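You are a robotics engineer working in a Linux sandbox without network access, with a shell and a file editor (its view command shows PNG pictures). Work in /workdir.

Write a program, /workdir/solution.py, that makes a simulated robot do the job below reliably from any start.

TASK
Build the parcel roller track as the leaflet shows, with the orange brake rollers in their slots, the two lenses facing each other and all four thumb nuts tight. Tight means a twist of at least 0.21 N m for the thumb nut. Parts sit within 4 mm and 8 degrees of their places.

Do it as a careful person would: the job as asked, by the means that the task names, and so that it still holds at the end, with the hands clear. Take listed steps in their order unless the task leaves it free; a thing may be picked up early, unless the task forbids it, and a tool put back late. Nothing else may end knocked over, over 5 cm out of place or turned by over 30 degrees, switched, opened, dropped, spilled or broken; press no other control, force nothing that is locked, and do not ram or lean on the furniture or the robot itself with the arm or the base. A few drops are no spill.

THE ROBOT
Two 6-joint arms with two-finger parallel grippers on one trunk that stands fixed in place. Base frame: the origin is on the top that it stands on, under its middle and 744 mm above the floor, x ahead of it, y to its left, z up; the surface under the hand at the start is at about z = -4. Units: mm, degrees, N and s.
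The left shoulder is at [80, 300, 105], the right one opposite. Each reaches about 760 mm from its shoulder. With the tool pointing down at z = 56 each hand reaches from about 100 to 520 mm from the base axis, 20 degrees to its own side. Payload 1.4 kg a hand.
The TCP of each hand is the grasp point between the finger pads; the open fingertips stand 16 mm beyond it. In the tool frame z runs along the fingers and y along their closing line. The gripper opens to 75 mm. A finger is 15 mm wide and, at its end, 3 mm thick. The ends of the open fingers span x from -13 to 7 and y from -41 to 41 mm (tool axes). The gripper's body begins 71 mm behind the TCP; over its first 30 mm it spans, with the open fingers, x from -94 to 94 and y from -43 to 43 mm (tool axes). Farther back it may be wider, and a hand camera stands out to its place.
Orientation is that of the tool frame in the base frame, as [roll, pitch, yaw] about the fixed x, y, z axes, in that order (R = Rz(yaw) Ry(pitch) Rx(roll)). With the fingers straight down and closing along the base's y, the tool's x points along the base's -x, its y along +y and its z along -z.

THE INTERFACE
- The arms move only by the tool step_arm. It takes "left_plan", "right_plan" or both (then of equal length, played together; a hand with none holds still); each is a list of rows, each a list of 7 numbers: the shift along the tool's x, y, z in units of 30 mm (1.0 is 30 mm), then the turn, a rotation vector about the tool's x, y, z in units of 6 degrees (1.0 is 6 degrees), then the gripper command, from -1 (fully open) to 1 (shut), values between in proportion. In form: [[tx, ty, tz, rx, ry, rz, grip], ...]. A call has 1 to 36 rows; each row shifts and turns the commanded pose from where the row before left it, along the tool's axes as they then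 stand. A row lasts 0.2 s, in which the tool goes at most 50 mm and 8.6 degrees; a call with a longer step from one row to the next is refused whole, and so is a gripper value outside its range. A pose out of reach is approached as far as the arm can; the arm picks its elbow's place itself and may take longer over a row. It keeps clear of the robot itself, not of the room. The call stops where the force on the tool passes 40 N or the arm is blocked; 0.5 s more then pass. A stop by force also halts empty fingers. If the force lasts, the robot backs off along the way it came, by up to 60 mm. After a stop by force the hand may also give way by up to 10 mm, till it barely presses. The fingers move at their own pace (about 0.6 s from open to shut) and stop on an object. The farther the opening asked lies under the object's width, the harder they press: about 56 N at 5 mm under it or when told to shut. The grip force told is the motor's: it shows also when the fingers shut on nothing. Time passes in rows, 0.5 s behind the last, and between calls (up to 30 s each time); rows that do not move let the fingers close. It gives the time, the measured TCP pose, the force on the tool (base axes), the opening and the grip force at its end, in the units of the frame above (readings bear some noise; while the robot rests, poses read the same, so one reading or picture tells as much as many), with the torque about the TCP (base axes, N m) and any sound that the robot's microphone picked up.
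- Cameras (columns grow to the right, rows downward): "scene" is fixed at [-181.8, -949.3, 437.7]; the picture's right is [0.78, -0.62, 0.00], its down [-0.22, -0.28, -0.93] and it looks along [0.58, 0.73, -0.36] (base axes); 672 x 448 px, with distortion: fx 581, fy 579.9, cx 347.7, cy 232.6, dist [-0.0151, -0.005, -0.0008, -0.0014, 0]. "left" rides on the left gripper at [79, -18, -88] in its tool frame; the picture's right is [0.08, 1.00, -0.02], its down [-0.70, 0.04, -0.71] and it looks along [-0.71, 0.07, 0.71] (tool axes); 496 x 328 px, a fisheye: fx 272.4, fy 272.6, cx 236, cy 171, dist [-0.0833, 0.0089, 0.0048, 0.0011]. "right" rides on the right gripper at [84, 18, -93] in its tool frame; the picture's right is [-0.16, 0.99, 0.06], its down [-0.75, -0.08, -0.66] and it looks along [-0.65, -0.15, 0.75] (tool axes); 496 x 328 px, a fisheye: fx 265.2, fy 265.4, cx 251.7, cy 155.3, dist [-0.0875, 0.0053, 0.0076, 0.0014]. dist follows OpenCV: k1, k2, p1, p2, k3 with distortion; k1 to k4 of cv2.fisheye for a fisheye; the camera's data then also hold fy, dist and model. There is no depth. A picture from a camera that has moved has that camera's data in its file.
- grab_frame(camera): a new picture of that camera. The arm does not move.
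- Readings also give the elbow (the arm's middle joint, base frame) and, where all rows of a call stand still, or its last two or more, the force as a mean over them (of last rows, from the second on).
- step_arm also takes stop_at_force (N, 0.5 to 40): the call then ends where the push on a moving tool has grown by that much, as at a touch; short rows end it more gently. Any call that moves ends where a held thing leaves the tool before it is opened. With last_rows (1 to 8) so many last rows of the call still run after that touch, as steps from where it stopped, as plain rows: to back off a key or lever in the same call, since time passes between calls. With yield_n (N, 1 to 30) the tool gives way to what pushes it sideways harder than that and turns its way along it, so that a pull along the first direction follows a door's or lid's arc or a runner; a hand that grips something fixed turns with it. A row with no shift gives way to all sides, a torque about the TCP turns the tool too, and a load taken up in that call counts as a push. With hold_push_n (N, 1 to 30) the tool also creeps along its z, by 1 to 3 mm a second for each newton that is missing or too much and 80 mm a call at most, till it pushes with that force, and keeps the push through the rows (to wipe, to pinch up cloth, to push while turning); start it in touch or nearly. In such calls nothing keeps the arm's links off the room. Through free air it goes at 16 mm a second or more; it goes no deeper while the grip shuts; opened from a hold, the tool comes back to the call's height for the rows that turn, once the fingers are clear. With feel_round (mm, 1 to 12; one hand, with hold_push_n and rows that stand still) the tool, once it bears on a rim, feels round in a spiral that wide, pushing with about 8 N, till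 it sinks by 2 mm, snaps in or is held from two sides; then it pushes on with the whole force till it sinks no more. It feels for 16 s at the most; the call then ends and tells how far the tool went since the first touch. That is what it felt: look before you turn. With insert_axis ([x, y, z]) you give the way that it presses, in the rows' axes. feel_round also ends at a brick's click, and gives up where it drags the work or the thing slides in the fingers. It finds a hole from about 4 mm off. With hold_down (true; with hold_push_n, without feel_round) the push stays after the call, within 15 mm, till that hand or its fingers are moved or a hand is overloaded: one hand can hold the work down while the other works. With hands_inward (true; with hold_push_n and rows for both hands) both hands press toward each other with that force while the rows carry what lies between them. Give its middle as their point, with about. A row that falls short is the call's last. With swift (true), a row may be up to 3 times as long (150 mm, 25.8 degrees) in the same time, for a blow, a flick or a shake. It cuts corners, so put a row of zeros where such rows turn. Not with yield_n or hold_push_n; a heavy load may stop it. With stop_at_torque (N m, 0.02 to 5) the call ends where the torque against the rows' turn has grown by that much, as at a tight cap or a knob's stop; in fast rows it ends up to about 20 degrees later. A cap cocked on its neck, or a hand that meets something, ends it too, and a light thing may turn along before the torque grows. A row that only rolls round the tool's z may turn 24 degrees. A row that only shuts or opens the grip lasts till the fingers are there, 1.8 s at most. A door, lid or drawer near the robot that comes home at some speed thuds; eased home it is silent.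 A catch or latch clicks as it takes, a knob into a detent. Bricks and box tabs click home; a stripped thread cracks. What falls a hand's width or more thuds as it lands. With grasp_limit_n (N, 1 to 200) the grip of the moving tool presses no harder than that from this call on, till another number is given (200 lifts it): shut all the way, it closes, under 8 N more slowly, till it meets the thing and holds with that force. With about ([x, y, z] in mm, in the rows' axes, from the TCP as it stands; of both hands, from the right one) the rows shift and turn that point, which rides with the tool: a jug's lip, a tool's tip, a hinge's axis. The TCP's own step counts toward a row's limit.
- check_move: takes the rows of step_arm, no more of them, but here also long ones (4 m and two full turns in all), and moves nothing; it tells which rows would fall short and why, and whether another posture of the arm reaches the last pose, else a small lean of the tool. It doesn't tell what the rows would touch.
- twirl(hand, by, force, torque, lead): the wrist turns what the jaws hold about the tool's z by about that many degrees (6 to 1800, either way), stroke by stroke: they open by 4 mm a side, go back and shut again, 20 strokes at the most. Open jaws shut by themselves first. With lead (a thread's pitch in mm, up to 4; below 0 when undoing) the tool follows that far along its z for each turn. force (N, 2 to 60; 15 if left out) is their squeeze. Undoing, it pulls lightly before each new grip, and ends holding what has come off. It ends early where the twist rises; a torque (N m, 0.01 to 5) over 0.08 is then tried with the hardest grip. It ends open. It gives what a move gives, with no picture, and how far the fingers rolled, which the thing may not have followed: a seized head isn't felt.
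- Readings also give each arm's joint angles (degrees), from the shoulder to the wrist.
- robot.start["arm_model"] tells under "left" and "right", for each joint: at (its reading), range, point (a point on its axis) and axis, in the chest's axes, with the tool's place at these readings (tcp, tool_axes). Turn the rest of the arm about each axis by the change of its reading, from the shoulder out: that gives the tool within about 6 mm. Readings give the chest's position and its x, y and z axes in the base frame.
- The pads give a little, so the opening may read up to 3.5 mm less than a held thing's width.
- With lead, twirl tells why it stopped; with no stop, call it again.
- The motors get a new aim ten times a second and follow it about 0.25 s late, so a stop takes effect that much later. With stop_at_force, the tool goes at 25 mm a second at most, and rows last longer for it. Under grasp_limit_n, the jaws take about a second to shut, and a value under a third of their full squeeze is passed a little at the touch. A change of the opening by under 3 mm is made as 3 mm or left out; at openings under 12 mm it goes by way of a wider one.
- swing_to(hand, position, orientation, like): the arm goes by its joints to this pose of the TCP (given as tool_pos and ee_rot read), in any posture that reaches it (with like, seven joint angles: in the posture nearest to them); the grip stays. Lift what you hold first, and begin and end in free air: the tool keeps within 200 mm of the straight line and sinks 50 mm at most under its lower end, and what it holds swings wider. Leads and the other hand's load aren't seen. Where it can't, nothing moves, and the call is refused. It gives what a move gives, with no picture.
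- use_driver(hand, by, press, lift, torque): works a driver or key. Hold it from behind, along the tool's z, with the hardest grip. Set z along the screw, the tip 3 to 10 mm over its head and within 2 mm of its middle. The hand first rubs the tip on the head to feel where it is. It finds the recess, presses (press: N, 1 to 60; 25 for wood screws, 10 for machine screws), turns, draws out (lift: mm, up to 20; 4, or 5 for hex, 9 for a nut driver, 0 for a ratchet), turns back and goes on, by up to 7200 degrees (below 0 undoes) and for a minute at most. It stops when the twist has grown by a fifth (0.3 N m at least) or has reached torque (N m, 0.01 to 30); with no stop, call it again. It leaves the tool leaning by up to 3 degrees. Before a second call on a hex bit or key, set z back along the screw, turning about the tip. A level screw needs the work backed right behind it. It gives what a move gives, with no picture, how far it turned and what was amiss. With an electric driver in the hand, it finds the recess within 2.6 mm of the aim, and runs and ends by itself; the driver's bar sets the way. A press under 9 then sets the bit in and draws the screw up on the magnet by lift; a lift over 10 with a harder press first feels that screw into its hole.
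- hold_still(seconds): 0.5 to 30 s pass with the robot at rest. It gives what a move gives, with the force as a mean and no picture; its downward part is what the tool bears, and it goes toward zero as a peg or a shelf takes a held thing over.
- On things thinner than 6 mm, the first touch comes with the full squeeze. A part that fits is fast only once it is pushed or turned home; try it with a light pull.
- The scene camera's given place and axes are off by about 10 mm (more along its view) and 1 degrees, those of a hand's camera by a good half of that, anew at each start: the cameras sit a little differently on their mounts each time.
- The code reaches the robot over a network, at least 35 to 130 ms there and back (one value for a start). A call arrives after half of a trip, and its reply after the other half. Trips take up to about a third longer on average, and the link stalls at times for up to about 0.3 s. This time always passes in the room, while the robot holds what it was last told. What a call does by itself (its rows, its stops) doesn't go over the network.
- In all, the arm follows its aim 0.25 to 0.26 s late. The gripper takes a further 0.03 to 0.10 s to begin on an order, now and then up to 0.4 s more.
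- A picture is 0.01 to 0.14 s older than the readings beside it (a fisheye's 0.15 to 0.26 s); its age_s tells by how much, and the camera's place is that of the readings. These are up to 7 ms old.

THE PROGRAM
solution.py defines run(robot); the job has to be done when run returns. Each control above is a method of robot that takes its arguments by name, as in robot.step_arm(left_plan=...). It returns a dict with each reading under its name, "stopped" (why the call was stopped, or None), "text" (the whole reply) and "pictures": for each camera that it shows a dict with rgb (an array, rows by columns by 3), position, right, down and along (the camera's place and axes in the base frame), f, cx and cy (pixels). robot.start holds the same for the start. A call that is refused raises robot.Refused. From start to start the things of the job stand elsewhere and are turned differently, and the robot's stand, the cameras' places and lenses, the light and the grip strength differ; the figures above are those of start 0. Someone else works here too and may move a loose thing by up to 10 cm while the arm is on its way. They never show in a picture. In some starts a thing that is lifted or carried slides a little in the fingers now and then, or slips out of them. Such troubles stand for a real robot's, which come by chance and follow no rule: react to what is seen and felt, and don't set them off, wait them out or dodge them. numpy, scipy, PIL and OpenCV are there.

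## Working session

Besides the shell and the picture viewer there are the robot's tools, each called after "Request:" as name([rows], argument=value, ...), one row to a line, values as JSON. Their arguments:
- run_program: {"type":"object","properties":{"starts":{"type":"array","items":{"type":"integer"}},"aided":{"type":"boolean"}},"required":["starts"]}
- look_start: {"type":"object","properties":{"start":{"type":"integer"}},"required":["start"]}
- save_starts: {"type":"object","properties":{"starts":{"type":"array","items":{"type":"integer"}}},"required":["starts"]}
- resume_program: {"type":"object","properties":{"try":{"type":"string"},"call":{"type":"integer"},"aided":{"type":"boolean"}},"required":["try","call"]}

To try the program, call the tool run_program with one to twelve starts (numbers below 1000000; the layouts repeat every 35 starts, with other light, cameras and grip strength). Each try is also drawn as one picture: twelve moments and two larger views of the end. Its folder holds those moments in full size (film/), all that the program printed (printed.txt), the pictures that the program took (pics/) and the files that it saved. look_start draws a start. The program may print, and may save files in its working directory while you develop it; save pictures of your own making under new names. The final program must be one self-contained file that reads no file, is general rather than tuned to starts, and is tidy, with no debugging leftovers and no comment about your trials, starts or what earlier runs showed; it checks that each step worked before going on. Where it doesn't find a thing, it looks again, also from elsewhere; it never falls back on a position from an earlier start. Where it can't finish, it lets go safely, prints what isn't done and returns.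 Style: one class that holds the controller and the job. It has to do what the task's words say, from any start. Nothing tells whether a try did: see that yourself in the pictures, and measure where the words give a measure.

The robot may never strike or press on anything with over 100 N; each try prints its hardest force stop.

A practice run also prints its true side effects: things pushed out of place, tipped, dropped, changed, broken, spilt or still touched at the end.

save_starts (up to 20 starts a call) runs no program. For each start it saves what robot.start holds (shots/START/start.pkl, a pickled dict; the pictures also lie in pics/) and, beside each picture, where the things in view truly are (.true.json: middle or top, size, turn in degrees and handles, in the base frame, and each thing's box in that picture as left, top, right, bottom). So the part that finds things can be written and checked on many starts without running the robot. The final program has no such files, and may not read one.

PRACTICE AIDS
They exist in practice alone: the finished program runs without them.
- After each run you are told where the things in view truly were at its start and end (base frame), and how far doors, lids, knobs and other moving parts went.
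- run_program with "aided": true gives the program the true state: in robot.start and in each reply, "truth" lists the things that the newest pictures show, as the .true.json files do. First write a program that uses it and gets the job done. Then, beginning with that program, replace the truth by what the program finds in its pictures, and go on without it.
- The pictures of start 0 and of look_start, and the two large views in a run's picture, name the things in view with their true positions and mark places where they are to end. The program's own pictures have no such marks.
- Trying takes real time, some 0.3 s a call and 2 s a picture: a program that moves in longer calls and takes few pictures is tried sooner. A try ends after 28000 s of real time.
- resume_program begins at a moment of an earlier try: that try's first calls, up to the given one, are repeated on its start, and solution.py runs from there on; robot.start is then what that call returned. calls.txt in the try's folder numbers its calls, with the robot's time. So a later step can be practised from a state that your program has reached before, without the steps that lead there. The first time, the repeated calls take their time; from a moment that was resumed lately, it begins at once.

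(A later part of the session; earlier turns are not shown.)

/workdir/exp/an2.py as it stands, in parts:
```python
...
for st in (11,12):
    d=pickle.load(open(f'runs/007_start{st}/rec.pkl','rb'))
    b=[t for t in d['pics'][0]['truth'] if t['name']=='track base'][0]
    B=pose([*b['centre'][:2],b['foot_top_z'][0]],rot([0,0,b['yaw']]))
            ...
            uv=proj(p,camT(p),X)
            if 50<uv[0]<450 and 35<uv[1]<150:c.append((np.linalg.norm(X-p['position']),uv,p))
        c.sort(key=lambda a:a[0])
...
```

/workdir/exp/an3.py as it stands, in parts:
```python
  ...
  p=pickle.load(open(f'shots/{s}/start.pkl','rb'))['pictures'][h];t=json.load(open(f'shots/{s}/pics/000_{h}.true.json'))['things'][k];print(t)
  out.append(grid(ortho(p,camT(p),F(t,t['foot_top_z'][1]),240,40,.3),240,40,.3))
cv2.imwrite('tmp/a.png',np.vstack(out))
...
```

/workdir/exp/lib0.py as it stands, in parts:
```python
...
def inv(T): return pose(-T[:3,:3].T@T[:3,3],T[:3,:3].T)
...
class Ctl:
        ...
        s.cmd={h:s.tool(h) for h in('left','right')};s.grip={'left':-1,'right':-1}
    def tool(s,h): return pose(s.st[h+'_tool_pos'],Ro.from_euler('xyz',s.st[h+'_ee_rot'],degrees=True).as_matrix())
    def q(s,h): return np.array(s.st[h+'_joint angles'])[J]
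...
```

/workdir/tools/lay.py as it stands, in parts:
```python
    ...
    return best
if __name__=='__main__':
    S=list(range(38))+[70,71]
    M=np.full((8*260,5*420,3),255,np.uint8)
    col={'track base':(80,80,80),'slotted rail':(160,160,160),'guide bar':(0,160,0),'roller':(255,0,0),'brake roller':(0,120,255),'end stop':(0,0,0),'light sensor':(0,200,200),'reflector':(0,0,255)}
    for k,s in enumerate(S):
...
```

View /workdir/tmp/a.png

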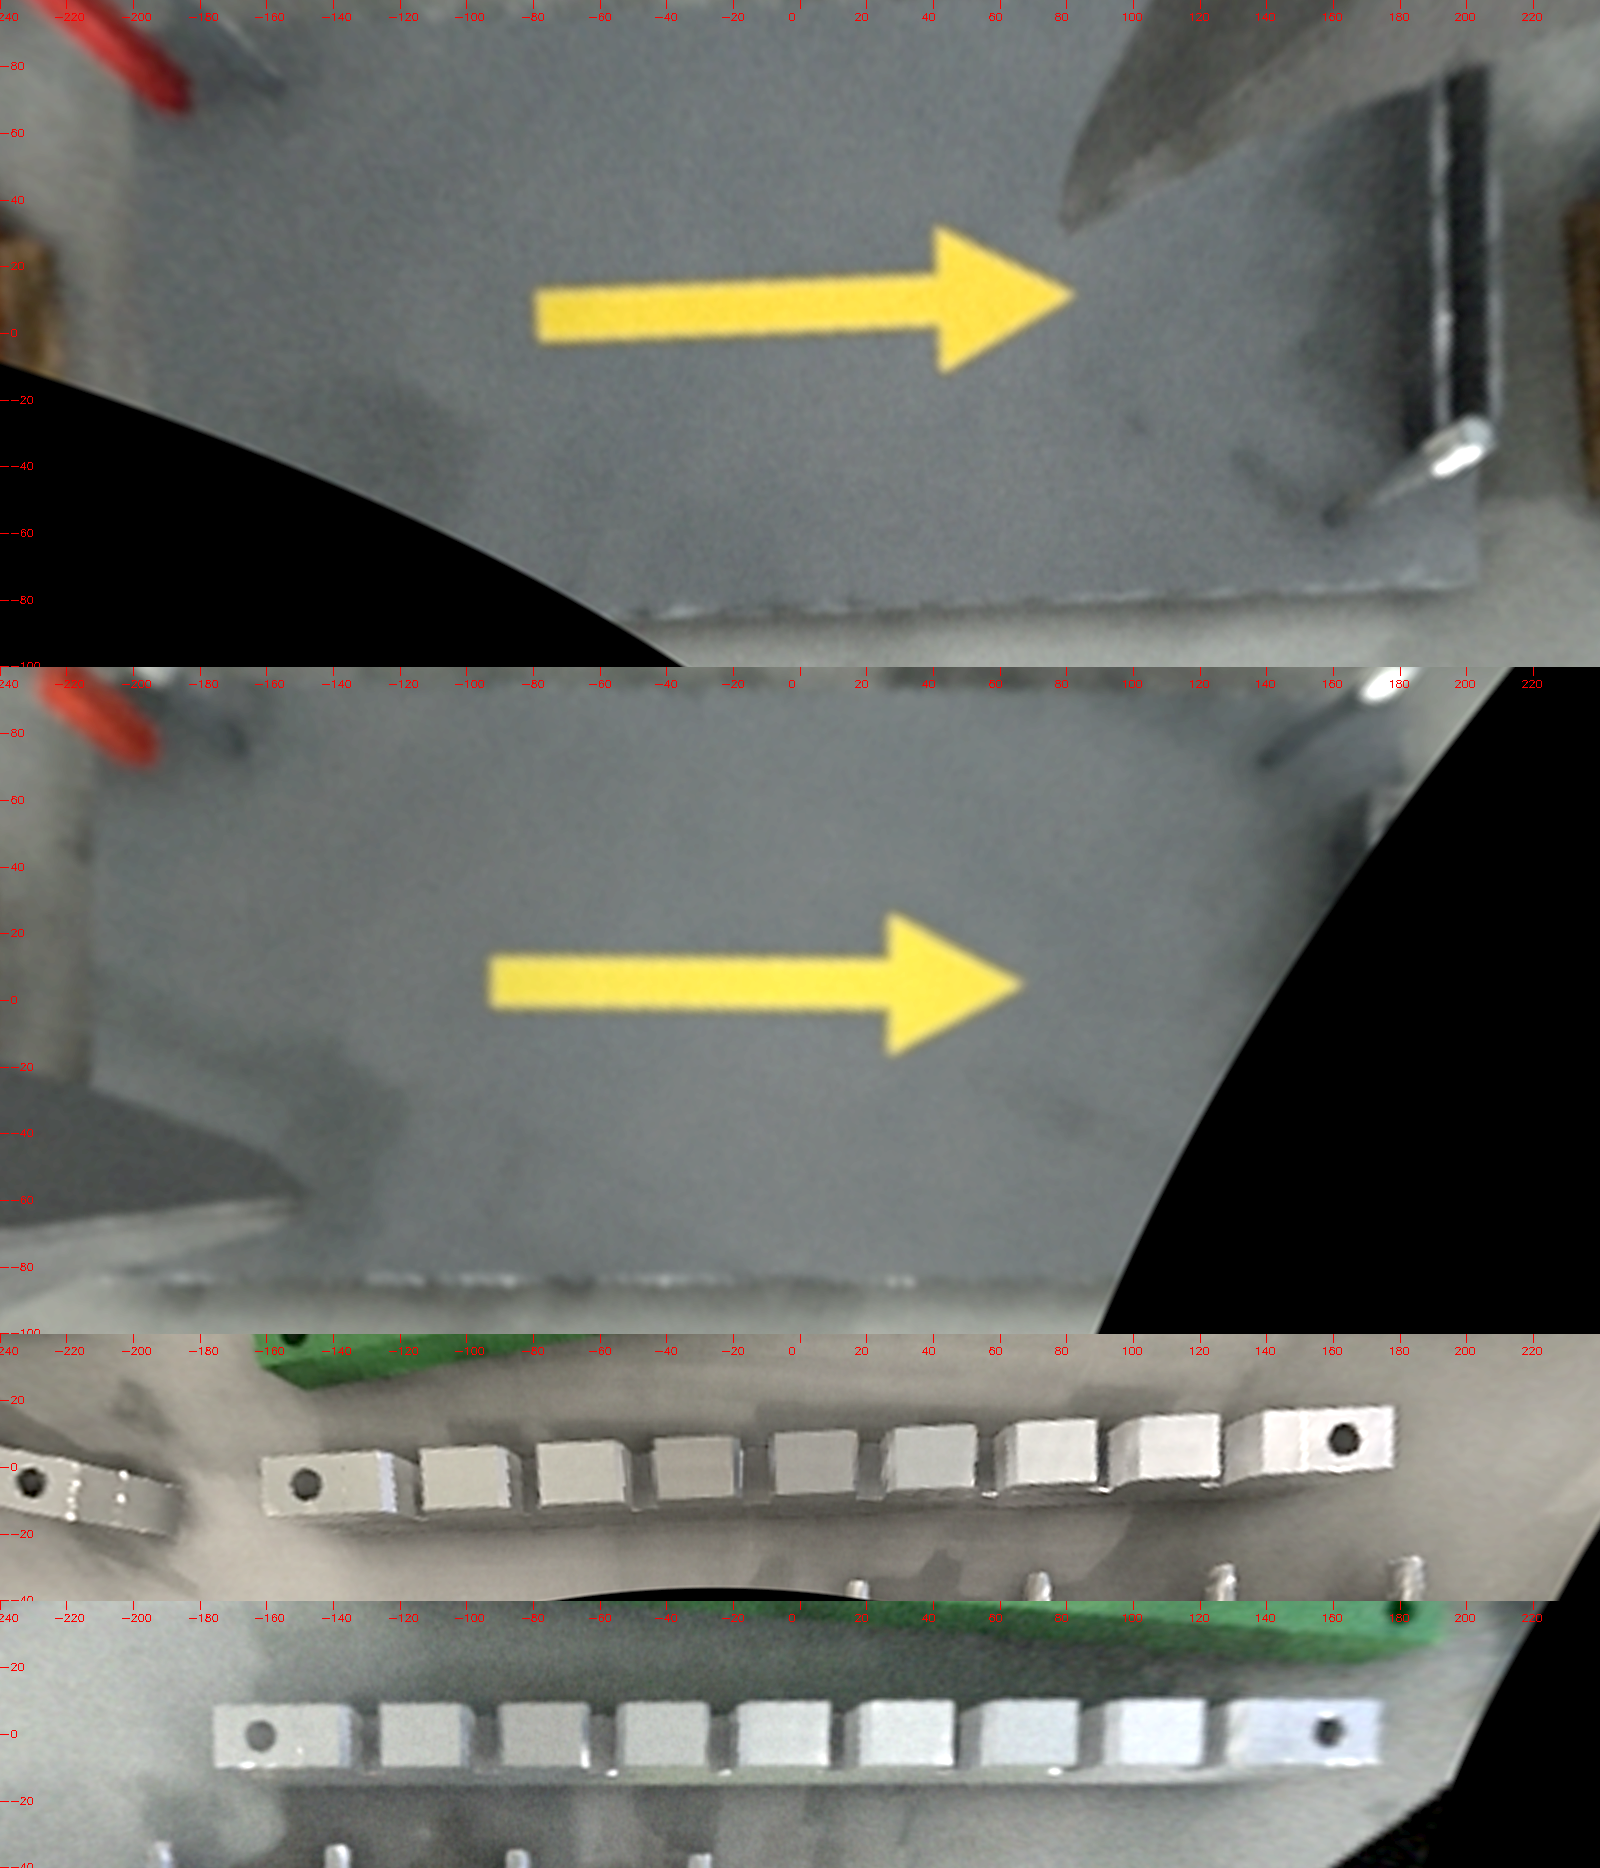

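```bash
cd /workdir; mkdir -p src; python3 - <<'E'
import pickle,numpy as np
print({(tuple(m[h]['point'][0]),str(m[h]['range'])) for s in range(35) for m in [pickle.load(open(f'shots/{s}/start.pkl','rb'))['arm_model']] for h in m})
E
cat > src/00_head.py <<'E'
"""Builds the parcel roller track with two soft arms and their hand cameras.

The program keeps one Kalman filter over the arms' calibration, the kit's size and every part's pose. Each picture
updates it by fitting the outlines of the parts' models to the edges seen. All moves are aimed in that estimate.
Lengths are in mm and angles in degrees.
"""
from itertools import product
from types import SimpleNamespace as Record

import cv2
import numpy as np
from scipy.spatial import ConvexHull
from scipy.spatial.transform import Rotation

HANDS = ("left", "right")
OTHER = {"left": "right", "right": "left"}
SIDE = {"left": 1, "right": -1}

# The arm: each joint's offset from the one before and its axis, then the TCP's offset from the last joint.
LINKS = np.array([[0, 0, 0], [20, 0, 105], [0, 0, 264], [-60, 0, 245], [0, 0, 74], [0, 0, 0]], float)
AXES = np.eye(3)[[2, 1, 1, 1, 0, 2]]
TCP = np.array([44, 0, 166.3])
MASSES = ((1, 1.4, (0, 0, 130)), (2, 1.0, (-50, 0, 120)), (3, 0.5, (0, 0, 55)), (5, 1.0, (10, 0, 55)))
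FULL_OPENING = 75.0

# The kit at size 1, in the base plate's frame: x along the arrow, z up from the bench.
KIT = Record(plate=8.0, stud_x=155.0, stud_y=66.0, stud_r=4.0, stud_top=81.0, thread=66.0, post_x=-185.0, post_y=66.0,
             post_w=5.0, post_top=48.0, pocket_x=180.0, pocket_top=24.0, pocket_in_x=5.0, pocket_in_y=51.0,
             pocket_out_x=9.0, pocket_out_y=55.0, tail=-80.0, neck=40.0, tip=80.0, shaft=8.0, barb=22.0,
             pitch=34.0, slot=4.6, slot_floor=22.0, hole=4.7, barrel=54.0, axle=3.5, lens_z=35.0, lens_r=8.0)
HUES = {"red": 0.0, "orange": 23.0, "yellow": 50.0, "green": 125.0, "blue": 218.0}
SHADES = {"hole": 0.1, "dark": 0.4, "plate": 0.7, "bench": 1.0, "rail": 1.5, "steel": 1.6, "shank": 0.8, "white": 2.0,
          "red": 0.7, "orange": 0.9, "yellow": 1.3, "green": 0.6, "blue": 0.8, "arm": 0.4}
TONES = list(HUES) + [tone for tone in SHADES if tone not in HUES]


def rot(vector):
    return cv2.Rodrigues(np.radians(np.asarray(vector, float)))[0]


def rotvec(matrix):
    return Rotation.from_matrix(matrix).as_rotvec(degrees=True)


def pose(place=(0, 0, 0), turn=None):
    result = np.eye(4)
    result[:3, 3] = place
    if turn is not None:
        result[:3, :3] = turn
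    return result


def nudge(delta):
    return pose(delta[:3], rot(delta[3:6]))


def inverse(frame):
    return pose(-frame[:3, :3].T @ frame[:3, 3], frame[:3, :3].T)


def apply(frame, points):
    return np.asarray(points, float) @ frame[:3, :3].T + frame[:3, 3]


def unit(vectors):
    return vectors / (np.linalg.norm(vectors, axis=-1, keepdims=True) + 1e-12)


def wrap(angle, period=360.0):
    return (angle + period / 2) % period - period / 2


def yaw_of(frame):
    return np.degrees(np.arctan2(frame[1, 0], frame[0, 0]))


def adjoint(frame):
    """Takes a small shift and turn along a frame's own axes to the same motion in the axes that it is given in."""
    turn, (x, y, z) = frame[:3, :3], np.radians(frame[:3, 3])
    result = np.zeros((6, 6))
    result[:3, :3] = result[3:, 3:] = turn
    result[:3, 3:] = np.array([[0, -z, y], [z, 0, -x], [-y, x, 0]]) @ turn
    return result


def box(xs, ys, zs):
    return np.array(list(product(xs, ys, zs)), float)


def can(radius, ends, at=(0, 0, 0), axis=2, sides=20):
    angles = np.arange(sides) * 2 * np.pi / sides
    radius *= 1 + (np.pi / sides) ** 2 / 4
    points = [(radius * np.cos(angle), radius * np.sin(angle), end) for end in ends for angle in angles]
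    return np.roll(points, axis + 1, axis=1) + at


def mesh(solids):
    """Faces and edges of a shape made of convex solids, each given as (tone, corner points)."""
    planes, owners, edges, first = [], [], [], 0
    for number, (_, points) in enumerate(solids):
        hull = ConvexHull(points)
        _, keep, face = np.unique(hull.equations.round(4) + 0.0, axis=0, return_index=True, return_inverse=True)
        face = face.ravel() + len(planes)
        for own, (corners, neighbours) in enumerate(zip(hull.simplices + first, hull.neighbors)):
            edges += [(corners[k - 2], corners[k - 1], face[own], face[other])
                      for k, other in enumerate(neighbours) if face[own] < face[other]]
        planes += list(hull.equations[keep])
        owners += [number] * len(keep)
        first += len(points)
    planes, owners, edges = np.array(planes), np.array(owners), np.array(edges)
    corners = np.vstack([points for _, points in solids])
    return Record(corners=corners, planes=planes, owners=owners, edges=edges,
                  starts=np.searchsorted(owners, np.arange(len(solids))),
                  tones=np.array([TONES.index(tone) for tone, _ in solids])[owners],
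                  sharp=(planes[edges[:, 2], :3] * planes[edges[:, 3], :3]).sum(1) < 0.3,
                  low=corners.min(0), high=corners.max(0))


def kit_solids(k=KIT):
    """The parts' shapes at size 1. Their origins lie in the middle of the underside, a roller's on its axis."""
    skin = 0.1
    base = [("plate", box((-200, 200), (-90, 90), (0, k.plate))),
            ("yellow", box((k.tail, k.neck), (-k.shaft, k.shaft), (k.plate, k.plate + skin))),
            ("yellow", np.vstack([box([k.neck], (-k.barb, k.barb), (k.plate, k.plate + skin)),
                                  box([k.tip], [0], (k.plate, k.plate + skin))])),
            ("plate", box((k.pocket_x - k.pocket_out_x, k.pocket_x + k.pocket_out_x),
                          (-k.pocket_out_y, k.pocket_out_y), (k.plate, k.pocket_top))),
            ("hole", box((k.pocket_x - k.pocket_in_x, k.pocket_x + k.pocket_in_x),
                         (-k.pocket_in_y, k.pocket_in_y), (k.pocket_top, k.pocket_top + skin)))]
    for x, y in product((-k.stud_x, k.stud_x), (-k.stud_y, k.stud_y)):
        base += [("shank", can(k.stud_r, (k.plate, k.thread), (x, y, 0), sides=12)),
                 ("steel", np.vstack([can(k.stud_r, (k.thread, k.stud_top - 1.5), (x, y, 0), sides=12),
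                                      can(k.stud_r - 1, [k.stud_top], (x, y, 0), sides=12)]))]
    for tone, y in (("red", k.post_y), ("yellow", -k.post_y)):
        wide, narrow = (-k.post_w, k.post_w), (1.2 - k.post_w, k.post_w - 1.2)
        base.append((tone, np.vstack([box(wide, wide, (k.plate, k.post_top - 3)),
                                      box(narrow, narrow, [k.post_top])]) + (k.post_x, y, 0)))
    slots = (np.arange(8) - 3.5) * k.pitch
    rail = [("rail", box((-170, 170), (-9, 9), (0, k.slot_floor)))]
    rail += [("rail", box(span, (-9, 9), (k.slot_floor, 34))) for span in zip([-170, *slots + k.slot], [*slots - k.slot, 170])]

    def holes(top):
        return [("hole", can(k.hole, (top, top + skin), (x, 0, 0), sides=12)) for x in (-k.stud_x, k.stud_x)]

    def roller(tone):
        return [(tone, can(14, (-k.barrel, k.barrel), axis=0, sides=28)), ("steel", can(k.axle, (-76, 76), axis=0, sides=12))]

    def block(tone, lens):
        return [(tone, box((-12, 12), (-12, 12), (0, 50))), (lens, can(k.lens_r, (12, 12.5), (0, 0, k.lens_z), axis=0))]

    return {"base": base, "rail": rail + holes(34), "bar": [("green", box((-170, 170), (-9, 9), (0, 20)))] + holes(20),
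            "roller": roller("blue"), "brake": roller("orange"),
            "nut": [("dark", can(14, (0, 16), sides=24)), ("hole", can(4, (16, 16 + skin), sides=12))],
            "stop": [("dark", box((-50, 50), (-4, 4), (0, 75)))],
            "sensor": block("yellow", "hole"), "reflector": block("red", "white")}
E
cat > src/10_model.py <<'E'

    # ---- Kinematics

    def links(self, hand, joints):
        """The frames of the six joints and of the tool."""
        frames = [pose(self.arm[hand].foot)]
        for offset, axis, angle in zip(LINKS, AXES, joints):
            frames.append(frames[-1] @ pose(offset, rot(axis * angle)))
        return frames[1:] + [frames[-1] @ pose(TCP)]

    def joints_for(self, hand, tools):
        """Joint angles for one tool pose or many; NaN where it is out of reach."""
        turn = tools[..., :3, :3]
        wrist = tools[..., :3, 3] - turn @ TCP - self.arm[hand].foot
        swing = np.arctan2(wrist[..., 1], wrist[..., 0])
        cos, sin = np.cos(swing)[..., None], np.sin(swing)[..., None]
        outward, across = cos * turn[..., 0, :] + sin * turn[..., 1, :], cos * turn[..., 1, :] - sin * turn[..., 0, :]
        pitch = np.arctan2(outward[..., 2], turn[..., 2, 2]) % (2 * np.pi)
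        out = np.hypot(wrist[..., 0], wrist[..., 1]) - LINKS[1, 0] - LINKS[4, 2] * np.sin(pitch)
        up = wrist[..., 2] - LINKS[1, 2] - LINKS[4, 2] * np.cos(pitch)
        upper, fore = np.linalg.norm(LINKS[2:4], axis=1)
        cosine = (out ** 2 + up ** 2 - upper ** 2 - fore ** 2) / (2 * upper * fore)
        bend = np.arccos(np.where(np.abs(cosine) < 1, cosine, np.nan))
        shoulder = np.arctan2(out, up) - np.arctan2(fore * np.sin(bend), upper + fore * np.cos(bend))
        elbow = bend - np.arctan2(LINKS[3, 0], LINKS[3, 2])
        return np.degrees(np.stack([swing, shoulder, elbow, pitch - shoulder - elbow,
                                    -np.arcsin(np.clip(across[..., 2], -1, 1)),
                                    np.arctan2(across[..., 0], across[..., 1])], -1))

    def error_terms(self, hand, joints, lag):
        """How each unknown of the calibration adds to the six joints' errors: offset, sag, and play."""
        frames = self.links(hand, joints)
        sag = np.zeros(6)
        for link, mass, place in MASSES:
            for joint in range(1, link + 1):
                lever, axis = apply(frames[link], place) - frames[joint][:3, 3], frames[joint][:3, :3] @ AXES[joint]
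                sag[joint] += 0.00981 * mass * (axis[1] * lever[0] - axis[0] * lever[1])
        return np.hstack([np.eye(6), np.diag(sag), np.diag(lag)])

    # ---- The estimate

    def unknowns(self, spreads, values=0.0):
        """Adds unknowns to the filter and returns where they stand in it."""
        first, count = len(self.mean), len(spreads)
        self.mean = np.append(self.mean, np.zeros(count) + values)
        self.cov = np.pad(self.cov, (0, count))
        self.cov[first:, first:] = np.diag(np.square(spreads))
        return slice(first, first + count)

    def loosen(self, where, spreads, keep=1.0):
        """Keeps a share of what is known of some unknowns and adds doubt to them."""
        keep = np.zeros(len(spreads)) + keep
        self.mean[where] *= keep
        self.cov[where] *= keep[:, None]
        self.cov[:, where] *= keep
        self.cov[where, where] += np.diag(np.square(spreads))

    @property
    def size(self):
        return self.mean[0]

    @property
    def bench(self):
        return self.mean[1]

    def tool_frame(self, hand):
        """The tool's true pose and how it moves with each unknown."""
        arm = self.arm[hand]
        stand = pose(arm.foot) @ nudge(self.mean[arm.stand])
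        joints = arm.joints + arm.terms @ self.mean[arm.errors] + self.mean[arm.slack]
        frames = stand @ pose(-arm.foot) @ np.array(self.links(hand, joints))
        axes = np.einsum("kij,kj->ki", frames[:6, :3, :3], AXES)
        slopes = np.zeros((6, len(self.mean)))
        slopes[:, arm.slack] = np.hstack([np.radians(np.cross(frames[:6, :3, 3], axes)), axes]).T
        slopes[:, arm.errors] = slopes[:, arm.slack] @ arm.terms
        slopes[:, arm.stand] = adjoint(stand)
        return frames[-1], slopes

    def frame(self, thing):
        """A thing's true pose and how it moves with each unknown. It rides on the bench, a hand or another part."""
        if thing.parent is None:
            below, slopes = pose((0, 0, self.bench)), np.zeros((6, len(self.mean)))
            slopes[2, 1] = 1
        elif thing.parent in HANDS:
            below, slopes = self.tool_frame(thing.parent)
        else:
            below, slopes = self.frame(thing.parent)
            slopes[:3, 0] += below[:3, :3] @ thing.local[:3, 3]
            below = below @ pose((self.size - 1) * thing.local[:3, 3])
        delta = self.mean[thing.delta]
        shifted = below @ thing.local @ pose(delta[:3])
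        slopes[:, thing.delta] = adjoint(shifted)
        return shifted @ pose(turn=rot(delta[3:])), slopes

    def where(self, thing):
        return self.frame(thing)[0]

    def tool(self, hand):
        return self.tool_frame(hand)[0]

    def new_thing(self, kind, parent, local, spreads):
        return Record(kind=kind, parent=parent, local=local, delta=self.unknowns(spreads), mesh=self.meshes.get(kind))

    def attach(self, thing, parent, local, spreads):
        thing.parent, thing.local = parent, local
        self.loosen(thing.delta, spreads, keep=0.0)

    def scale_of(self, thing):
        return 1.0 if thing.kind in ("fingers", "arm") else self.size
E
cat > src/20_vision.py <<'E'

    # ---- Pictures

    @staticmethod
    def camera_pose(picture):
        axes = np.column_stack([picture["right"], picture["down"], picture["along"]])
        return pose(picture["position"], Rotation.from_matrix(axes).as_matrix())

    @staticmethod
    def lens_of(picture):
        angles = np.linspace(0, np.pi, 1000)
        powers = np.minimum(angles, 1.4)[:, None] ** np.array([2, 4, 6, 8])
        return Record(angles=angles, radii=angles * (1 + powers @ np.asarray(picture["dist"])[:4]),
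                      focal=np.array([picture["f"], picture["fy"]]), centre=np.array([picture["cx"], picture["cy"]]) + PIXEL)

    @staticmethod
    def project(lens, points):
        """Pixels of points given in the camera's frame."""
        off_axis = np.hypot(points[..., 0], points[..., 1]) + 1e-9
        radius = np.interp(np.arctan2(off_axis, points[..., 2]), lens.angles, lens.radii)
        return lens.centre + lens.focal * points[..., :2] * (radius / off_axis)[..., None]

    @staticmethod
    def rays(lens, pixels):
        flat = (pixels - lens.centre) / lens.focal
        angle = np.interp(np.linalg.norm(flat, axis=-1), lens.radii, lens.angles)[..., None]
        return np.concatenate([unit(flat) * np.sin(angle), np.cos(angle)], -1)

    @staticmethod
    def sample(image, pixels):
        pixels = pixels.astype(np.float32)
        return cv2.remap(image, pixels, None, cv2.INTER_LINEAR)

    def develop(self, hand, picture):
        """Balances a picture's colours and maps how well each pixel fits each of the kit's colours."""
        raw = picture["rgb"].astype(np.float32)
        lens = self.lens_of(picture)
        rows, columns = np.indices(raw.shape[:2])
        radius = np.hypot(columns - lens.centre[0], rows - lens.centre[1]).astype(int)
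        ring = np.bincount(radius.ravel(), raw.mean(2).ravel()) / np.maximum(np.bincount(radius.ravel()), 1)
        valid = radius < np.flatnonzero(ring > 14).max() - 3
        valid[[0, -1]] = valid[:, [0, -1]] = False
        some = cv2.blur(raw, (3, 3))[valid][::23] + 1
        cast = np.median(some / some.mean(1, keepdims=True), 0)
        rgb = raw * (80 / cast / max(np.median(some.mean(1)), 25)).astype(np.float32)
        soft = cv2.GaussianBlur(rgb, (0, 0), 0.8)
        hue, saturation, value = cv2.split(cv2.cvtColor(soft, cv2.COLOR_RGB2HSV))
        vivid = np.clip((saturation * value / (value + 12) - 0.2) / 0.16, 0, 1)
        widths = {"red": 15, "orange": 17, "yellow": 20, "green": 45, "blue": 30}
        colours = [vivid * np.clip(2.5 - 2.5 * np.abs(wrap(hue - HUES[tone])) / widths[tone], 0, 1) for tone in HUES]
        return Record(hand=hand, lens=lens, rgb=rgb, valid=valid.astype(np.float32), colours=colours, vivid=vivid,
                      light=np.log(soft.mean(2) + 10))

    # ---- Fitting models to pictures

    def stage(self, shot):
        """Everything that may show in a picture, each with its pose in the camera's frame."""
        back = inverse(self.where(self.arm[shot.hand].camera))
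        return [(thing, back @ self.where(thing)) for thing in self.parts + self.robot_bodies()]

    def cast(self, stage, rays):
        """What each ray from the camera meets first: its distance, the thing, the face and the face's tone and normal."""
        hits = Record(depth=np.full(len(rays), np.inf), thing=np.full(len(rays), -1), face=np.zeros(len(rays), int),
                      tone=np.full(len(rays), TONES.index("bench")), normal=np.zeros((len(rays), 3)))
        for number, (thing, frame) in enumerate(stage):
            shape, scale = thing.mesh, self.scale_of(thing)
            eye, local = -frame[:3, 3] @ frame[:3, :3] / scale, rays @ frame[:3, :3] + 1e-9
            low, high = (shape.low - eye) / local, (shape.high - eye) / local
            near = np.flatnonzero(np.maximum(np.minimum(low, high).max(1), 0) < np.maximum(low, high).min(1))
            if not len(near):
                continue
            rate = local[near] @ shape.planes[:, :3].T + 1e-12
            reach = -(shape.planes[:, :3] @ eye + shape.planes[:, 3]) / rate
            entries = np.where(rate < 0, reach, -np.inf)
            entry = np.maximum.reduceat(entries, shape.starts, axis=1)
            leave = np.minimum.reduceat(np.where(rate > 0, reach, np.inf), shape.starts, axis=1)
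            depth = np.where((entry < leave) & (entry > 0), entry, np.inf).min(1)
            first = depth * scale < hits.depth[near]
            face, near = (entries == depth[:, None]).argmax(1)[first], near[first]
            hits.depth[near], hits.thing[near], hits.face[near] = depth[first] * scale, number, face
            hits.tone[near], hits.normal[near] = shape.tones[face], shape.planes[face, :3] @ frame[:3, :3].T
        return hits

    def outline(self, shot, thing, stage):
        """Points on the edges of a thing that should show in a picture, with what should lie on either side."""
        number = [other is thing for other, _ in stage].index(True)
        frame, shape, scale, lens = stage[number][1], thing.mesh, self.scale_of(thing), shot.lens
        eye = -frame[:3, 3] @ frame[:3, :3] / scale
        facing = (shape.planes[:, :3] @ eye + shape.planes[:, 3] > 0)[shape.edges[:, 2:]]
        chosen = (facing[:, 0] != facing[:, 1]) | (facing.all(1) & shape.sharp)
        edges, crease = shape.edges[chosen], facing.all(1)[chosen]
        start, end = (apply(frame, shape.corners[edges[:, k]] * scale) for k in (0, 1))
        lengths = np.linalg.norm(unit(start) - unit(end), axis=1) * lens.focal[0] + 1e-6
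        total = np.cumsum(lengths)
        marks = np.arange(1, total[-1], np.clip(total[-1] / 350, 2.5, 6))
        which = np.searchsorted(total, marks)
        points = end[which] + (start - end)[which] * ((total[which] - marks) / lengths[which])[:, None]
        pixels = self.project(lens, points)
        shown = np.flatnonzero(self.sample(shot.valid, pixels[None])[0] > 0.99) if len(pixels) else []
        if len(shown) < 8:
            return None
        which, points, pixels = which[shown], points[shown], pixels[shown]
        along = unit(self.project(lens, points + 0.1 * unit(end - start)[which]) - pixels)
        normals = along[:, ::-1] * (1, -1)
        count, depth = len(points), np.linalg.norm(points, axis=1)
        hits = self.cast(stage, np.vstack([self.rays(lens, pixels - 1.8 * normals), self.rays(lens, pixels + 1.8 * normals),
                                           unit(points)]))
        depths, tones, faces = (array.reshape(3, count) for array in (hits.depth, hits.tone, hits.face))
        own = hits.thing.reshape(3, count) == number
        own &= shape.owners[np.where(own, faces, 0)] == shape.owners[edges[which, 2]]
        up = self.where(self.arm[shot.hand].camera)[2, :3]
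        surface = np.where((hits.thing < 0)[:, None], up, hits.normal).reshape(3, count, 3)
        folded = (tones[0] == tones[1]) & ((surface[0] * surface[1]).sum(1) < 0.3)
        keep = (depths[2] > depth - 0.8) & (depths[:2].min(0) > 0.95 * depth - 3) & own[:2].any(0)
        keep &= np.where(crease[which], folded & own[:2].all(0), (tones[0] != tones[1]) | folded)
        keep &= (tones[:2] != TONES.index("arm")).all(0)
        if keep.sum() < 8:
            return None
        shade = np.log(np.array([SHADES[tone] for tone in TONES])[tones] * (0.7 + 0.3 * surface @ up))
        flip = ~own[0]
        sign = np.where(flip, -1, 1)
        return Record(frame=frame, points=points[keep], pixels=pixels[keep], normals=(normals * sign[:, None])[keep],
                      inner=np.where(flip, tones[1], tones[0])[keep], outer=np.where(flip, tones[0], tones[1])[keep],
                      contrast=((shade[0] - shade[1]) * sign)[keep], edges=edges[which][keep])

    def edge_scores(self, shot, line, pixels, gap):
        """How much the picture looks like the expected edges (rows) at trial places (columns), from 0 to 1."""
        inside, outside = pixels - gap * line.normals[:, None], pixels + gap * line.normals[:, None]
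        step = self.sample(shot.light, inside) - self.sample(shot.light, outside)
        trust = np.clip(line.contrast / 0.6, -1, 1)[:, None]
        step = np.maximum(step * np.minimum(1, 1 + trust), -step * np.minimum(1, 1 - trust))
        scores = np.maximum(step ** 2 / (step ** 2 + 0.02), 0.7 * self.sample(shot.vivid, outside))
        scores *= 1 - self.sample(shot.vivid, inside)
        for tone, colour in enumerate(shot.colours):
            rows = np.flatnonzero(line.inner == tone)
            if len(rows):
                within, beyond = self.sample(colour, inside[rows]), self.sample(colour, outside[rows])
                fold = within * beyond * step[rows] ** 2 / (step[rows] ** 2 + 0.02)
                scores[rows] = np.where((line.outer[rows] == tone)[:, None], fold, within * (1 - beyond))
        return scores * (self.sample(shot.valid, outside) > 0.99)

    def pixel_slopes(self, shot, thing, line):
        """How each outline point moves in the picture with the thing's shift, turn (camera's axes) and size."""
        lever = line.points - line.frame[:3, 3]
        moves = np.concatenate([np.broadcast_to(np.eye(3), (len(lever), 3, 3)),
                                np.radians(np.cross(np.eye(3), line.points[:, None])),
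                                lever[:, None] / self.size * (thing.kind != "fingers")], 1)
        return (self.project(shot.lens, line.points[:, None] + 1e-3 * moves) - line.pixels[:, None]) / 1e-3

    def seen_slopes(self, shot, thing):
        """How the thing's shift, turn and size as the camera sees them follow from the unknowns."""
        camera, camera_slopes = self.frame(self.arm[shot.hand].camera)
        return np.vstack([adjoint(inverse(camera)) @ (self.frame(thing)[1] - camera_slopes), np.eye(1, len(self.mean))])

    def search(self, shot, line, slopes, root):
        """The likeliest of many trial poses, in units of the present doubt."""
        rows = np.unique(np.linspace(0, len(slopes) - 1, 130).astype(int))
        few = Record(**{name: getattr(line, name)[rows] for name in ("pixels", "normals", "inner", "outer", "contrast")})
        moves = np.einsum("nkc,kj->njc", slopes[rows], root)
        across = np.einsum("njc,nc->nj", moves, few.normals)
        spreads, ways = np.linalg.eigh(across.T @ across / len(rows))
        spreads = np.sqrt(np.maximum(spreads, 1e-9))
        trials = self.random.normal(size=(int(np.clip(150 * spreads[-1], 200, 1500)), 7)) * np.minimum(spreads, 1.3) @ ways.T
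        trials[0] = 0
        for gap in np.clip(spreads[-1] * np.array([0.5, 0.3, 0.15, 0]), 2, 5):
            scores = self.edge_scores(shot, few, few.pixels[:, None] + trials @ moves, gap).mean(0)
            best = trials[np.argsort(0.004 * (trials ** 2).sum(1) - scores)[:15]]
            jitter = self.random.normal(size=(240, 7)) * np.minimum(0.4 * gap / spreads, 0.4) @ ways.T
            trials = np.vstack([best, np.repeat(best, 16, 0) + jitter])
        return best[0]

    def edges_near(self, shot, line):
        """The picture's edges across each outline point: their offsets in pixels and how well they fit."""
        offsets = np.arange(-6, 6.1, 0.5)
        places = line.pixels[:, None] + offsets[:, None] * line.normals[:, None]
        along = line.normals[:, None, ::-1] * (1, -1)
        profile = sum(self.sample(shot.rgb, places + shift * along) for shift in (-1, 0, 1)) / 3
        slope = np.linalg.norm(profile[:, 4:] + profile[:, 3:-1] - profile[:, 1:-3] - profile[:, :-4], axis=2)
        before, here, after = slope[:, :-2], slope[:, 1:-1], slope[:, 2:]
        peak = (here > before) & (here >= after)
        found = offsets[3:-3] + 0.25 * peak * (after - before) / np.maximum(2 * here - before - after, 1e-6)
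        strongest = cv2.dilate(here, np.ones((1, 11), np.uint8)) + 1e-6
        return found, self.edge_scores(shot, line, places[:, 3:-3], 2.0) * peak * (here / strongest) ** 2

    def match(self, shot, thing, need=0.3):
        """Fits one thing to a picture and updates the estimate. Returns the share of its outline that was found."""
        before = self.mean.copy()
        line = self.outline(shot, thing, self.stage(shot))
        if line is None:
            return None
        seen = self.seen_slopes(shot, thing)
        values, ways = np.linalg.eigh(seen @ self.cov @ seen.T)
        values = np.sqrt(np.maximum(values, 1e-12))
        root, gain = ways * values, self.cov @ seen.T @ (ways / values)
        slopes = self.pixel_slopes(shot, thing, line)
        guess, moved = np.zeros(10), 0.0
        if np.linalg.norm(np.einsum("nkc,nc->nk", slopes, line.normals) @ root, axis=1).mean() > 1.2:
            guess[:7], moved = self.search(shot, line, slopes, root), np.inf
        for _ in range(3):
            if moved:
                self.mean = before + gain @ guess[:7]
                line = self.outline(shot, thing, self.stage(shot))
                if line is None:
                    self.mean = before
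                    return None
                slopes = self.pixel_slopes(shot, thing, line)
            # The last three columns stand for blur that fattens or shifts the whole outline.
            rim = (line.inner != line.outer) * np.sign(line.contrast)
            design = np.column_stack([np.einsum("nkc,nc->nk", slopes, line.normals) @ root, 0.3 * rim, 0.15 * line.normals])
            found, fits = self.edges_near(shot, line)
            start = design[:, :7] @ guess[:7]
            found = found + start[:, None]
            noise = 0.6 ** 2 * max(1, len(found) / 70)
            for width in (2.5, 1.8, 1.3, 1.0, 0.8, 0.7, 0.7):
                votes = fits * np.exp(-0.5 * ((found - (design @ guess)[:, None]) / width) ** 2)
                support = votes.sum(1)
                weights = support ** 2 / (support ** 2 + 0.1) / noise
                information = design.T @ (design * weights[:, None]) + np.eye(10)
                guess = np.linalg.solve(information, design.T @ (weights * (votes * found).sum(1) / (support + 1e-9)))
            moved = np.abs(design[:, :7] @ guess[:7] - start).mean()
            if moved < 1.0:
                break
        share = float(np.minimum(support * 1.5, 1).mean())
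        self.report(shot, thing, line, share, guess, support)  # DEV
        if share < need or guess[:7] @ guess[:7] > 45:
            self.mean = before
            return 0.0
        self.mean = before + gain @ guess[:7]
        self.cov -= gain @ (np.eye(7) - np.linalg.inv(information)[:7, :7]) @ gain.T
        self.cov = (self.cov + self.cov.T) / 2
        return share
E
cat > exp/eng0.py <<'E'
import pickle,time,sys
src=open('src/00_head.py').read()+'''
PIXEL=-0.5
class Job:
    def __init__(self):
        self.mean,self.cov=np.zeros(0),np.zeros((0,0));self.unknowns([0.05,6],[1,-5]);self.parts=[];self.random=np.random.default_rng(0)
        self.meshes={k:mesh(v) for k,v in kit_solids().items()};self.arm={}
    def report(self,*a): self.last=a
    def robot_bodies(self): return self.bodies
'''+open('src/10_model.py').read()+open('src/20_vision.py').read()
exec(compile(src,'eng','exec'))
np.set_printoptions(precision=2,suppress=True,linewidth=200)
KN={'track base':'base','slotted rail':'rail','guide bar':'bar','roller':'roller','brake roller':'brake','end stop':'stop','light sensor':'sensor','reflector':'reflector','thumb nut':'nut'}
def toolT(st,h): return pose(st[h+'_tool_pos'],Rotation.from_euler('xyz',st[h+'_ee_rot'],degrees=True).as_matrix())
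def draw(j,shot,z=2,things=None):
    im=(np.clip(shot.rgb/np.percentile(shot.rgb,98),0,1)**0.8*255).astype(np.uint8)[...,::-1];im=cv2.resize(im,None,fx=z,fy=z,interpolation=cv2.INTER_CUBIC)
    st=j.stage(shot)
    for t,_ in st:
        l=j.outline(shot,t,st)
        if l is None: continue
        for p in l.pixels: cv2.circle(im,tuple(np.round(((p+.5)*z-.5)*4).astype(int)),3,(255,0,255),-1,cv2.LINE_AA,2)
    return im
def setup(st):
    d=pickle.load(open(f'runs/007_start{st}/rec.pkl','rb'));j=Job();tr=d['pics'][0]['truth']
    j.mean[:2]=tr[0]['size'][0]/400,tr[0]['foot_top_z'][0];j.cov[:2,:2]=np.diag([.001,.3])**2
    for h in HANDS:
        p=[p for p in d['pics'] if p['hand']==h][0]
        j.arm[h]=Record(foot=np.array([60,300*SIDE[h],0.]),errors=j.unknowns([1.5]*6+[0,.1,.1,.5,.5,0]+[0]*6),slack=j.unknowns([.5]*6),stand=j.unknowns([1,1,1,.2,.2,0]),joints=np.array([0,-40,90,0,0,0]),terms=np.zeros((6,18)))
        j.arm[h].camera=j.new_thing('camera',h,inverse(toolT(p['st'],h))@j.camera_pose(p),[3,3,5,.5,.5,.5])
    j.meshes['arm']=mesh([('arm',np.vstack([box((-18,12),(s*33,s*46),[20]),box((-75,-5),(s*33,s*95),[-70])])) for s in(1,-1)]+[('arm',box((-90,0),(-95,95),(-120,-68)))])
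    j.bodies=[j.new_thing('arm',h,np.eye(4),[0]*6) for h in HANDS]
    for t in tr:
        k=KN[t['name']];z=t['centre'][2]-j.bench if k in('roller','brake') else t['foot_top_z'][0]-j.bench if k=='stop' else 0
        yaw=t['yaw']+(90 if k in('roller','brake','stop','sensor') else -90 if k=='reflector' else 0)
        j.parts.append(j.new_thing(k,None,pose([*t['centre'][:2],z],rot([0,0,yaw])),[.3,.3,.4 if z else 0,0,0,.3]))
    return j,d
def load(j,p):
    h=p['hand'];a=j.arm[h];a.joints=j.joints_for(h,j.camera_pose(p)@inverse(a.camera.local));a.terms=j.error_terms(h,a.joints,np.zeros(6))
    j.arm[OTHER[h]].joints=j.joints_for(OTHER[h],toolT(p['st'],OTHER[h]))
    return j.develop(h,p)
if __name__=='__main__':
  for st in map(int,sys.argv[1:]):
    j,d=setup(st);ims=[];res=[]
    for i,p in enumerate(d['pics']):
        t=time.time();shot=load(j,p);a=j.arm[p['hand']];j.loosen(a.slack,[.5]*6,0)
        order=sorted(j.parts,key=lambda t:['base','bar','brake','roller','sensor','reflector','rail','stop'].index(t.kind))
        r=[j.match(shot,t) for t in order]
        if i%8==0:print(i,round(time.time()-t,2),j.mean[a.slack],' '.join('-' if x is None else str(int(x*10)) for x in r))
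        res.append(j.where(a.camera))
        if i in(0,6,13,25,41,49):ims.append(draw(j,shot))
    cv2.imwrite('tmp/a.png',np.vstack([np.hstack(ims[i:i+2]) for i in(0,2,4)]))
    for h in HANDS: print(h,j.mean[j.arm[h].errors],j.mean[j.arm[h].stand],j.mean[j.arm[h].camera.delta])
    pickle.dump(dict(cams=res,parts=[j.where(t) for t in j.parts],size=j.size),open(f'tmp/fit{st}.pkl','wb'))
E
python3 exp/eng0.py 12 19 28 11
```

```text
{((60.0, 300.0, -40.9), '[[-148.0, 173.0], [-88.0, 118.0], [0.0, 0.0], [2.0, 175.0], [-88.0, 88.0], [2.0, 178.0], [-118.0, 118.0]]'), ((60.0, -300.0, -40.9), '[[-148.0, 173.0], [-88.0, 118.0], [0.0, 0.0], [2.0, 175.0], [-88.0, 88.0], [2.0, 178.0], [-118.0, 118.0]]')}
0 0.15 [ 0.07 -0.27  0.02 -0.15 -0.06 -0.11] 4 7 6 - - - - - 8 5 6 6 - 5 4 -
8 0.11 [-0.67  0.01 -0.4   0.46  0.15 -0.33] 4 - 8 5 5 6 - 5 8 - - - 9 4 4 -
16 0.21 [ 0.44 -0.25 -0.72  0.88  0.35  0.42] 3 5 5 5 5 7 6 4 7 8 7 - - 3 4 -
24 0.12 [ 0.71 -0.06  0.94 -1.89  0.55  0.17] 5 8 6 - - - - - 0 - 5 - - 5 4 -
32 0.25 [-0.82  0.26  0.27 -0.22 -0.57 -0.94] 3 0 3 5 0 0 7 0 4 7 7 7 7 3 3 5
40 0.08 [ 0.98 -0.31 -0.89 -0.44  0.34  0.71] 4 0 0 5 - - - - - - - - - - 7 -
48 0.1 [ 0.54 -0.94  0.76  0.2   0.34  0.73] 4 8 0 - - - 5 - 5 5 5 7 - 6 4 8
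56 0.1 [-0.31  0.62  0.92 -0.81 -0.15 -0.02] 3 9 5 - - - 0 - 4 0 0 - - 4 - -
64 0.12 [ 1.56  0.1   0.78 -0.31  1.06  0.85] 3 0 0 - - - 4 - - - - - - 5 0 5
72 0.25 [ 0.7  -0.62  0.13  0.5   0.39  0.71] 3 9 4 0 0 5 5 8 4 5 5 7 7 6 5 -
left [-0.3   0.3   0.73 -3.34  0.42  1.78  0.   -0.05 -0.01  1.33  1.19  0.    0.    0.    0.    0.    0.    0.  ] [-7.57  0.55 -1.57  0.15 -1.33  0.  ] [-8.4  -0.92 -2.13 -0.51 -0.23 -0.33]
right [ 0.67 -0.86  2.25 -3.57  0.08  0.28  0.   -0.01  0.04 -0.01 -0.2   0.    0.    0.    0.    0.    0.    0.  ] [-2.84 -0.38 -3.12  0.31 -0.91  0.  ] [  3.37   1.28 -12.67   0.36   1.02  -0.01]
0 0.32 [ 0.06 -0.02  0.02 -0.    0.06  0.32] 4 5 7 4 7 6 - 5 0 - 0 - 8 6 4 -
8 0.2 [ 0.14 -0.05  0.4   0.15 -0.22  0.59] 4 3 0 3 - - - - 0 0 4 - 6 6 0 -
16 0.12 [ 0.62 -0.32  0.23 -0.01  0.54  0.39] 3 5 9 - - - - - 7 - - 4 - 6 3 -
24 0.09 [ 0.29  0.09 -0.55  0.18 -0.03  0.62] 6 7 - - - - - - 6 - 0 - - 4 - -
32 0.11 [ 0.18  0.06  0.06 -0.31 -0.56  0.55] - - 8 - - - 8 - 6 7 5 - - - 3 4
40 0.18 [ 0.41  0.61 -0.01 -0.15 -0.39 -0.09] 4 4 4 3 - - - - 3 - - - - 0 3 -
48 0.23 [-0.51 -0.33 -0.2   0.28 -0.74 -0.15] 4 7 7 6 - - 5 7 5 3 4 5 - 4 - 8
56 0.13 [-0.2  -0.61 -0.37  0.19 -0.13 -0.21] 3 8 3 5 3 4 5 5 6 3 5 - - 5 5 -
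64 0.1 [ 0.31  0.2   0.71 -0.36  0.25 -0.07] 4 0 0 - - - - - - - - - - 0 6 -
72 0.1 [-0.38 -0.29  0.53  0.17 -0.3  -0.53] 4 0 - 0 0 5 - 6 - - - 5 9 0 - -
left [-0.98 -1.34  2.17 -3.6  -1.26 -0.64  0.    0.03  0.05  0.88 -0.48  0.    0.    0.    0.    0.    0.    0.  ] [-2.9  -0.11 -2.09  0.16 -0.62  0.  ] [-3.84 -1.48  3.45 -0.15  0.15  0.31]
right [-0.42  0.43  0.59 -0.16 -0.38  2.65  0.    0.01  0.06  0.42 -0.16  0.    0.    0.    0.    0.    0.    0.  ] [ 3.05  1.38 -0.76 -0.22 -0.36  0.  ] [ 5.2   1.51 -9.19 -0.21 -0.22  0.15]
0 0.47 [ 0.1  -0.09  0.   -0.1   0.11 -0.33] 4 7 6 7 - - 6 3 7 8 7 - 9 6 7 7
8 0.11 [-0.92 -0.38  0.07  0.24 -0.38 -0.55] 4 - 9 - - - 6 - 8 8 8 - - - 9 -
16 0.14 [-0.24 -0.59  0.38 -0.05 -0.33 -0.27] 4 5 6 5 6 6 - 6 9 8 9 5 6 4 6 -
24 0.09 [-0.1   0.72 -0.3   0.12 -0.19  0.36] 4 - - 5 7 5 - 6 4 - - - - 8 - -
32 0.12 [ 0.   -0.4   0.08  1.44  0.47  0.47] 4 - 0 - - - 7 - 5 7 6 - - - 0 4
40 0.09 [ 0.31  0.12 -0.67 -0.11  0.19 -0.46] 5 9 5 5 - - - - 4 - - - - 6 7 -
48 0.13 [-0.34  0.13  0.19 -0.45 -0.29 -0.26] 3 8 4 - - - - - - - - - - 4 6 -
56 0.09 [ 0.06  0.49 -0.16 -0.76  0.78  0.43] 3 9 - 0 - - - 0 - - - - 0 5 - -
64 0.24 [-0.29  0.72  0.36 -0.44  0.55 -0.29] 5 0 - 6 - - 8 - 4 0 5 - 0 0 - 9
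72 0.12 [-0.6   0.48 -0.25  0.01 -0.98 -0.35] 4 0 - 3 3 5 - 7 - - - - 8 3 - -
left [-0.02  0.1   1.43 -2.12  0.56 -0.61  0.   -0.08  0.05  0.04 -0.63  0.    0.    0.    0.    0.    0.    0.  ] [-1.56  1.8  -2.76  0.38 -0.8   0.  ] [-0.89 -0.5  -3.39 -0.3  -0.3   0.21]
right [ 0.06 -0.76  0.54 -1.62 -0.56 -3.45  0.    0.17  0.04  0.1  -0.17  0.    0.    0.    0.    0.    0.    0.  ] [-2.37  3.42 -0.73 -0.26 -0.65  0.  ] [-0.63  4.3   6.95 -0.15  0.3  -0.21]
0 0.24 [-0.02 -0.05  0.12 -0.11 -0.02  0.17] 5 8 6 3 7 - 0 7 0 0 0 - 7 4 5 0
8 0.2 [-1.28 -0.54  0.37 -0.06 -0.63  0.32] 4 4 0 5 0 - - - 0 - - - - 0 0 -
16 0.11 [-0.14  0.33 -0.96  0.78  0.01 -0.39] 3 3 6 5 4 7 - 5 8 - 7 6 - 6 5 -
24 0.1 [ 0.83  0.9   1.14 -0.9   0.26  0.71] 5 7 - 3 7 8 - 5 0 - 0 8 8 6 - -
32 0.11 [-0.16 -0.6  -0.72  0.97 -0.66  0.39] 3 0 3 - - - 7 - 6 7 7 - - 5 6 6
40 0.1 [ 0.54  0.09  0.13  0.41  0.85 -0.13] 4 - 3 3 - - 6 7 6 5 6 - - - 7 7
48 0.16 [ 0.02 -0.2   0.14 -0.37  0.23  0.35] 3 8 0 - - - - - 6 - - - - 5 5 -
56 0.12 [-0.27  1.48 -1.06  0.66 -0.63 -1.37] 3 0 - 0 3 6 - 7 - - - - 8 4 - -
64 0.16 [ 0.06  0.14 -0.4  -0.08  0.31  0.19] 4 7 - - - - 5 - 3 0 3 - - 6 4 9
72 0.16 [-0.36 -1.03  0.31  0.29 -0.15 -0.02] 5 8 - 0 3 5 - 7 - - - 8 7 5 - -
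left [ 0.17 -0.91  2.   -3.54  1.83 -0.9   0.    0.06  0.09 -0.3   0.42  0.    0.    0.    0.    0.    0.    0.  ] [-3.52  1.68 -2.13  0.3  -1.1   0.  ] [-2.42 -0.98 -3.65 -0.76  0.06  0.27]
right [-0.33 -0.62  1.58 -0.68 -1.37  2.68  0.    0.04 -0.02  1.07 -0.82  0.    0.    0.    0.    0.    0.    0.  ] [ 2.55 -4.47 -0.06  0.33 -0.58  0.  ] [ 6.66 -6.2  -2.71 -0.27 -0.04 -0.22]
```

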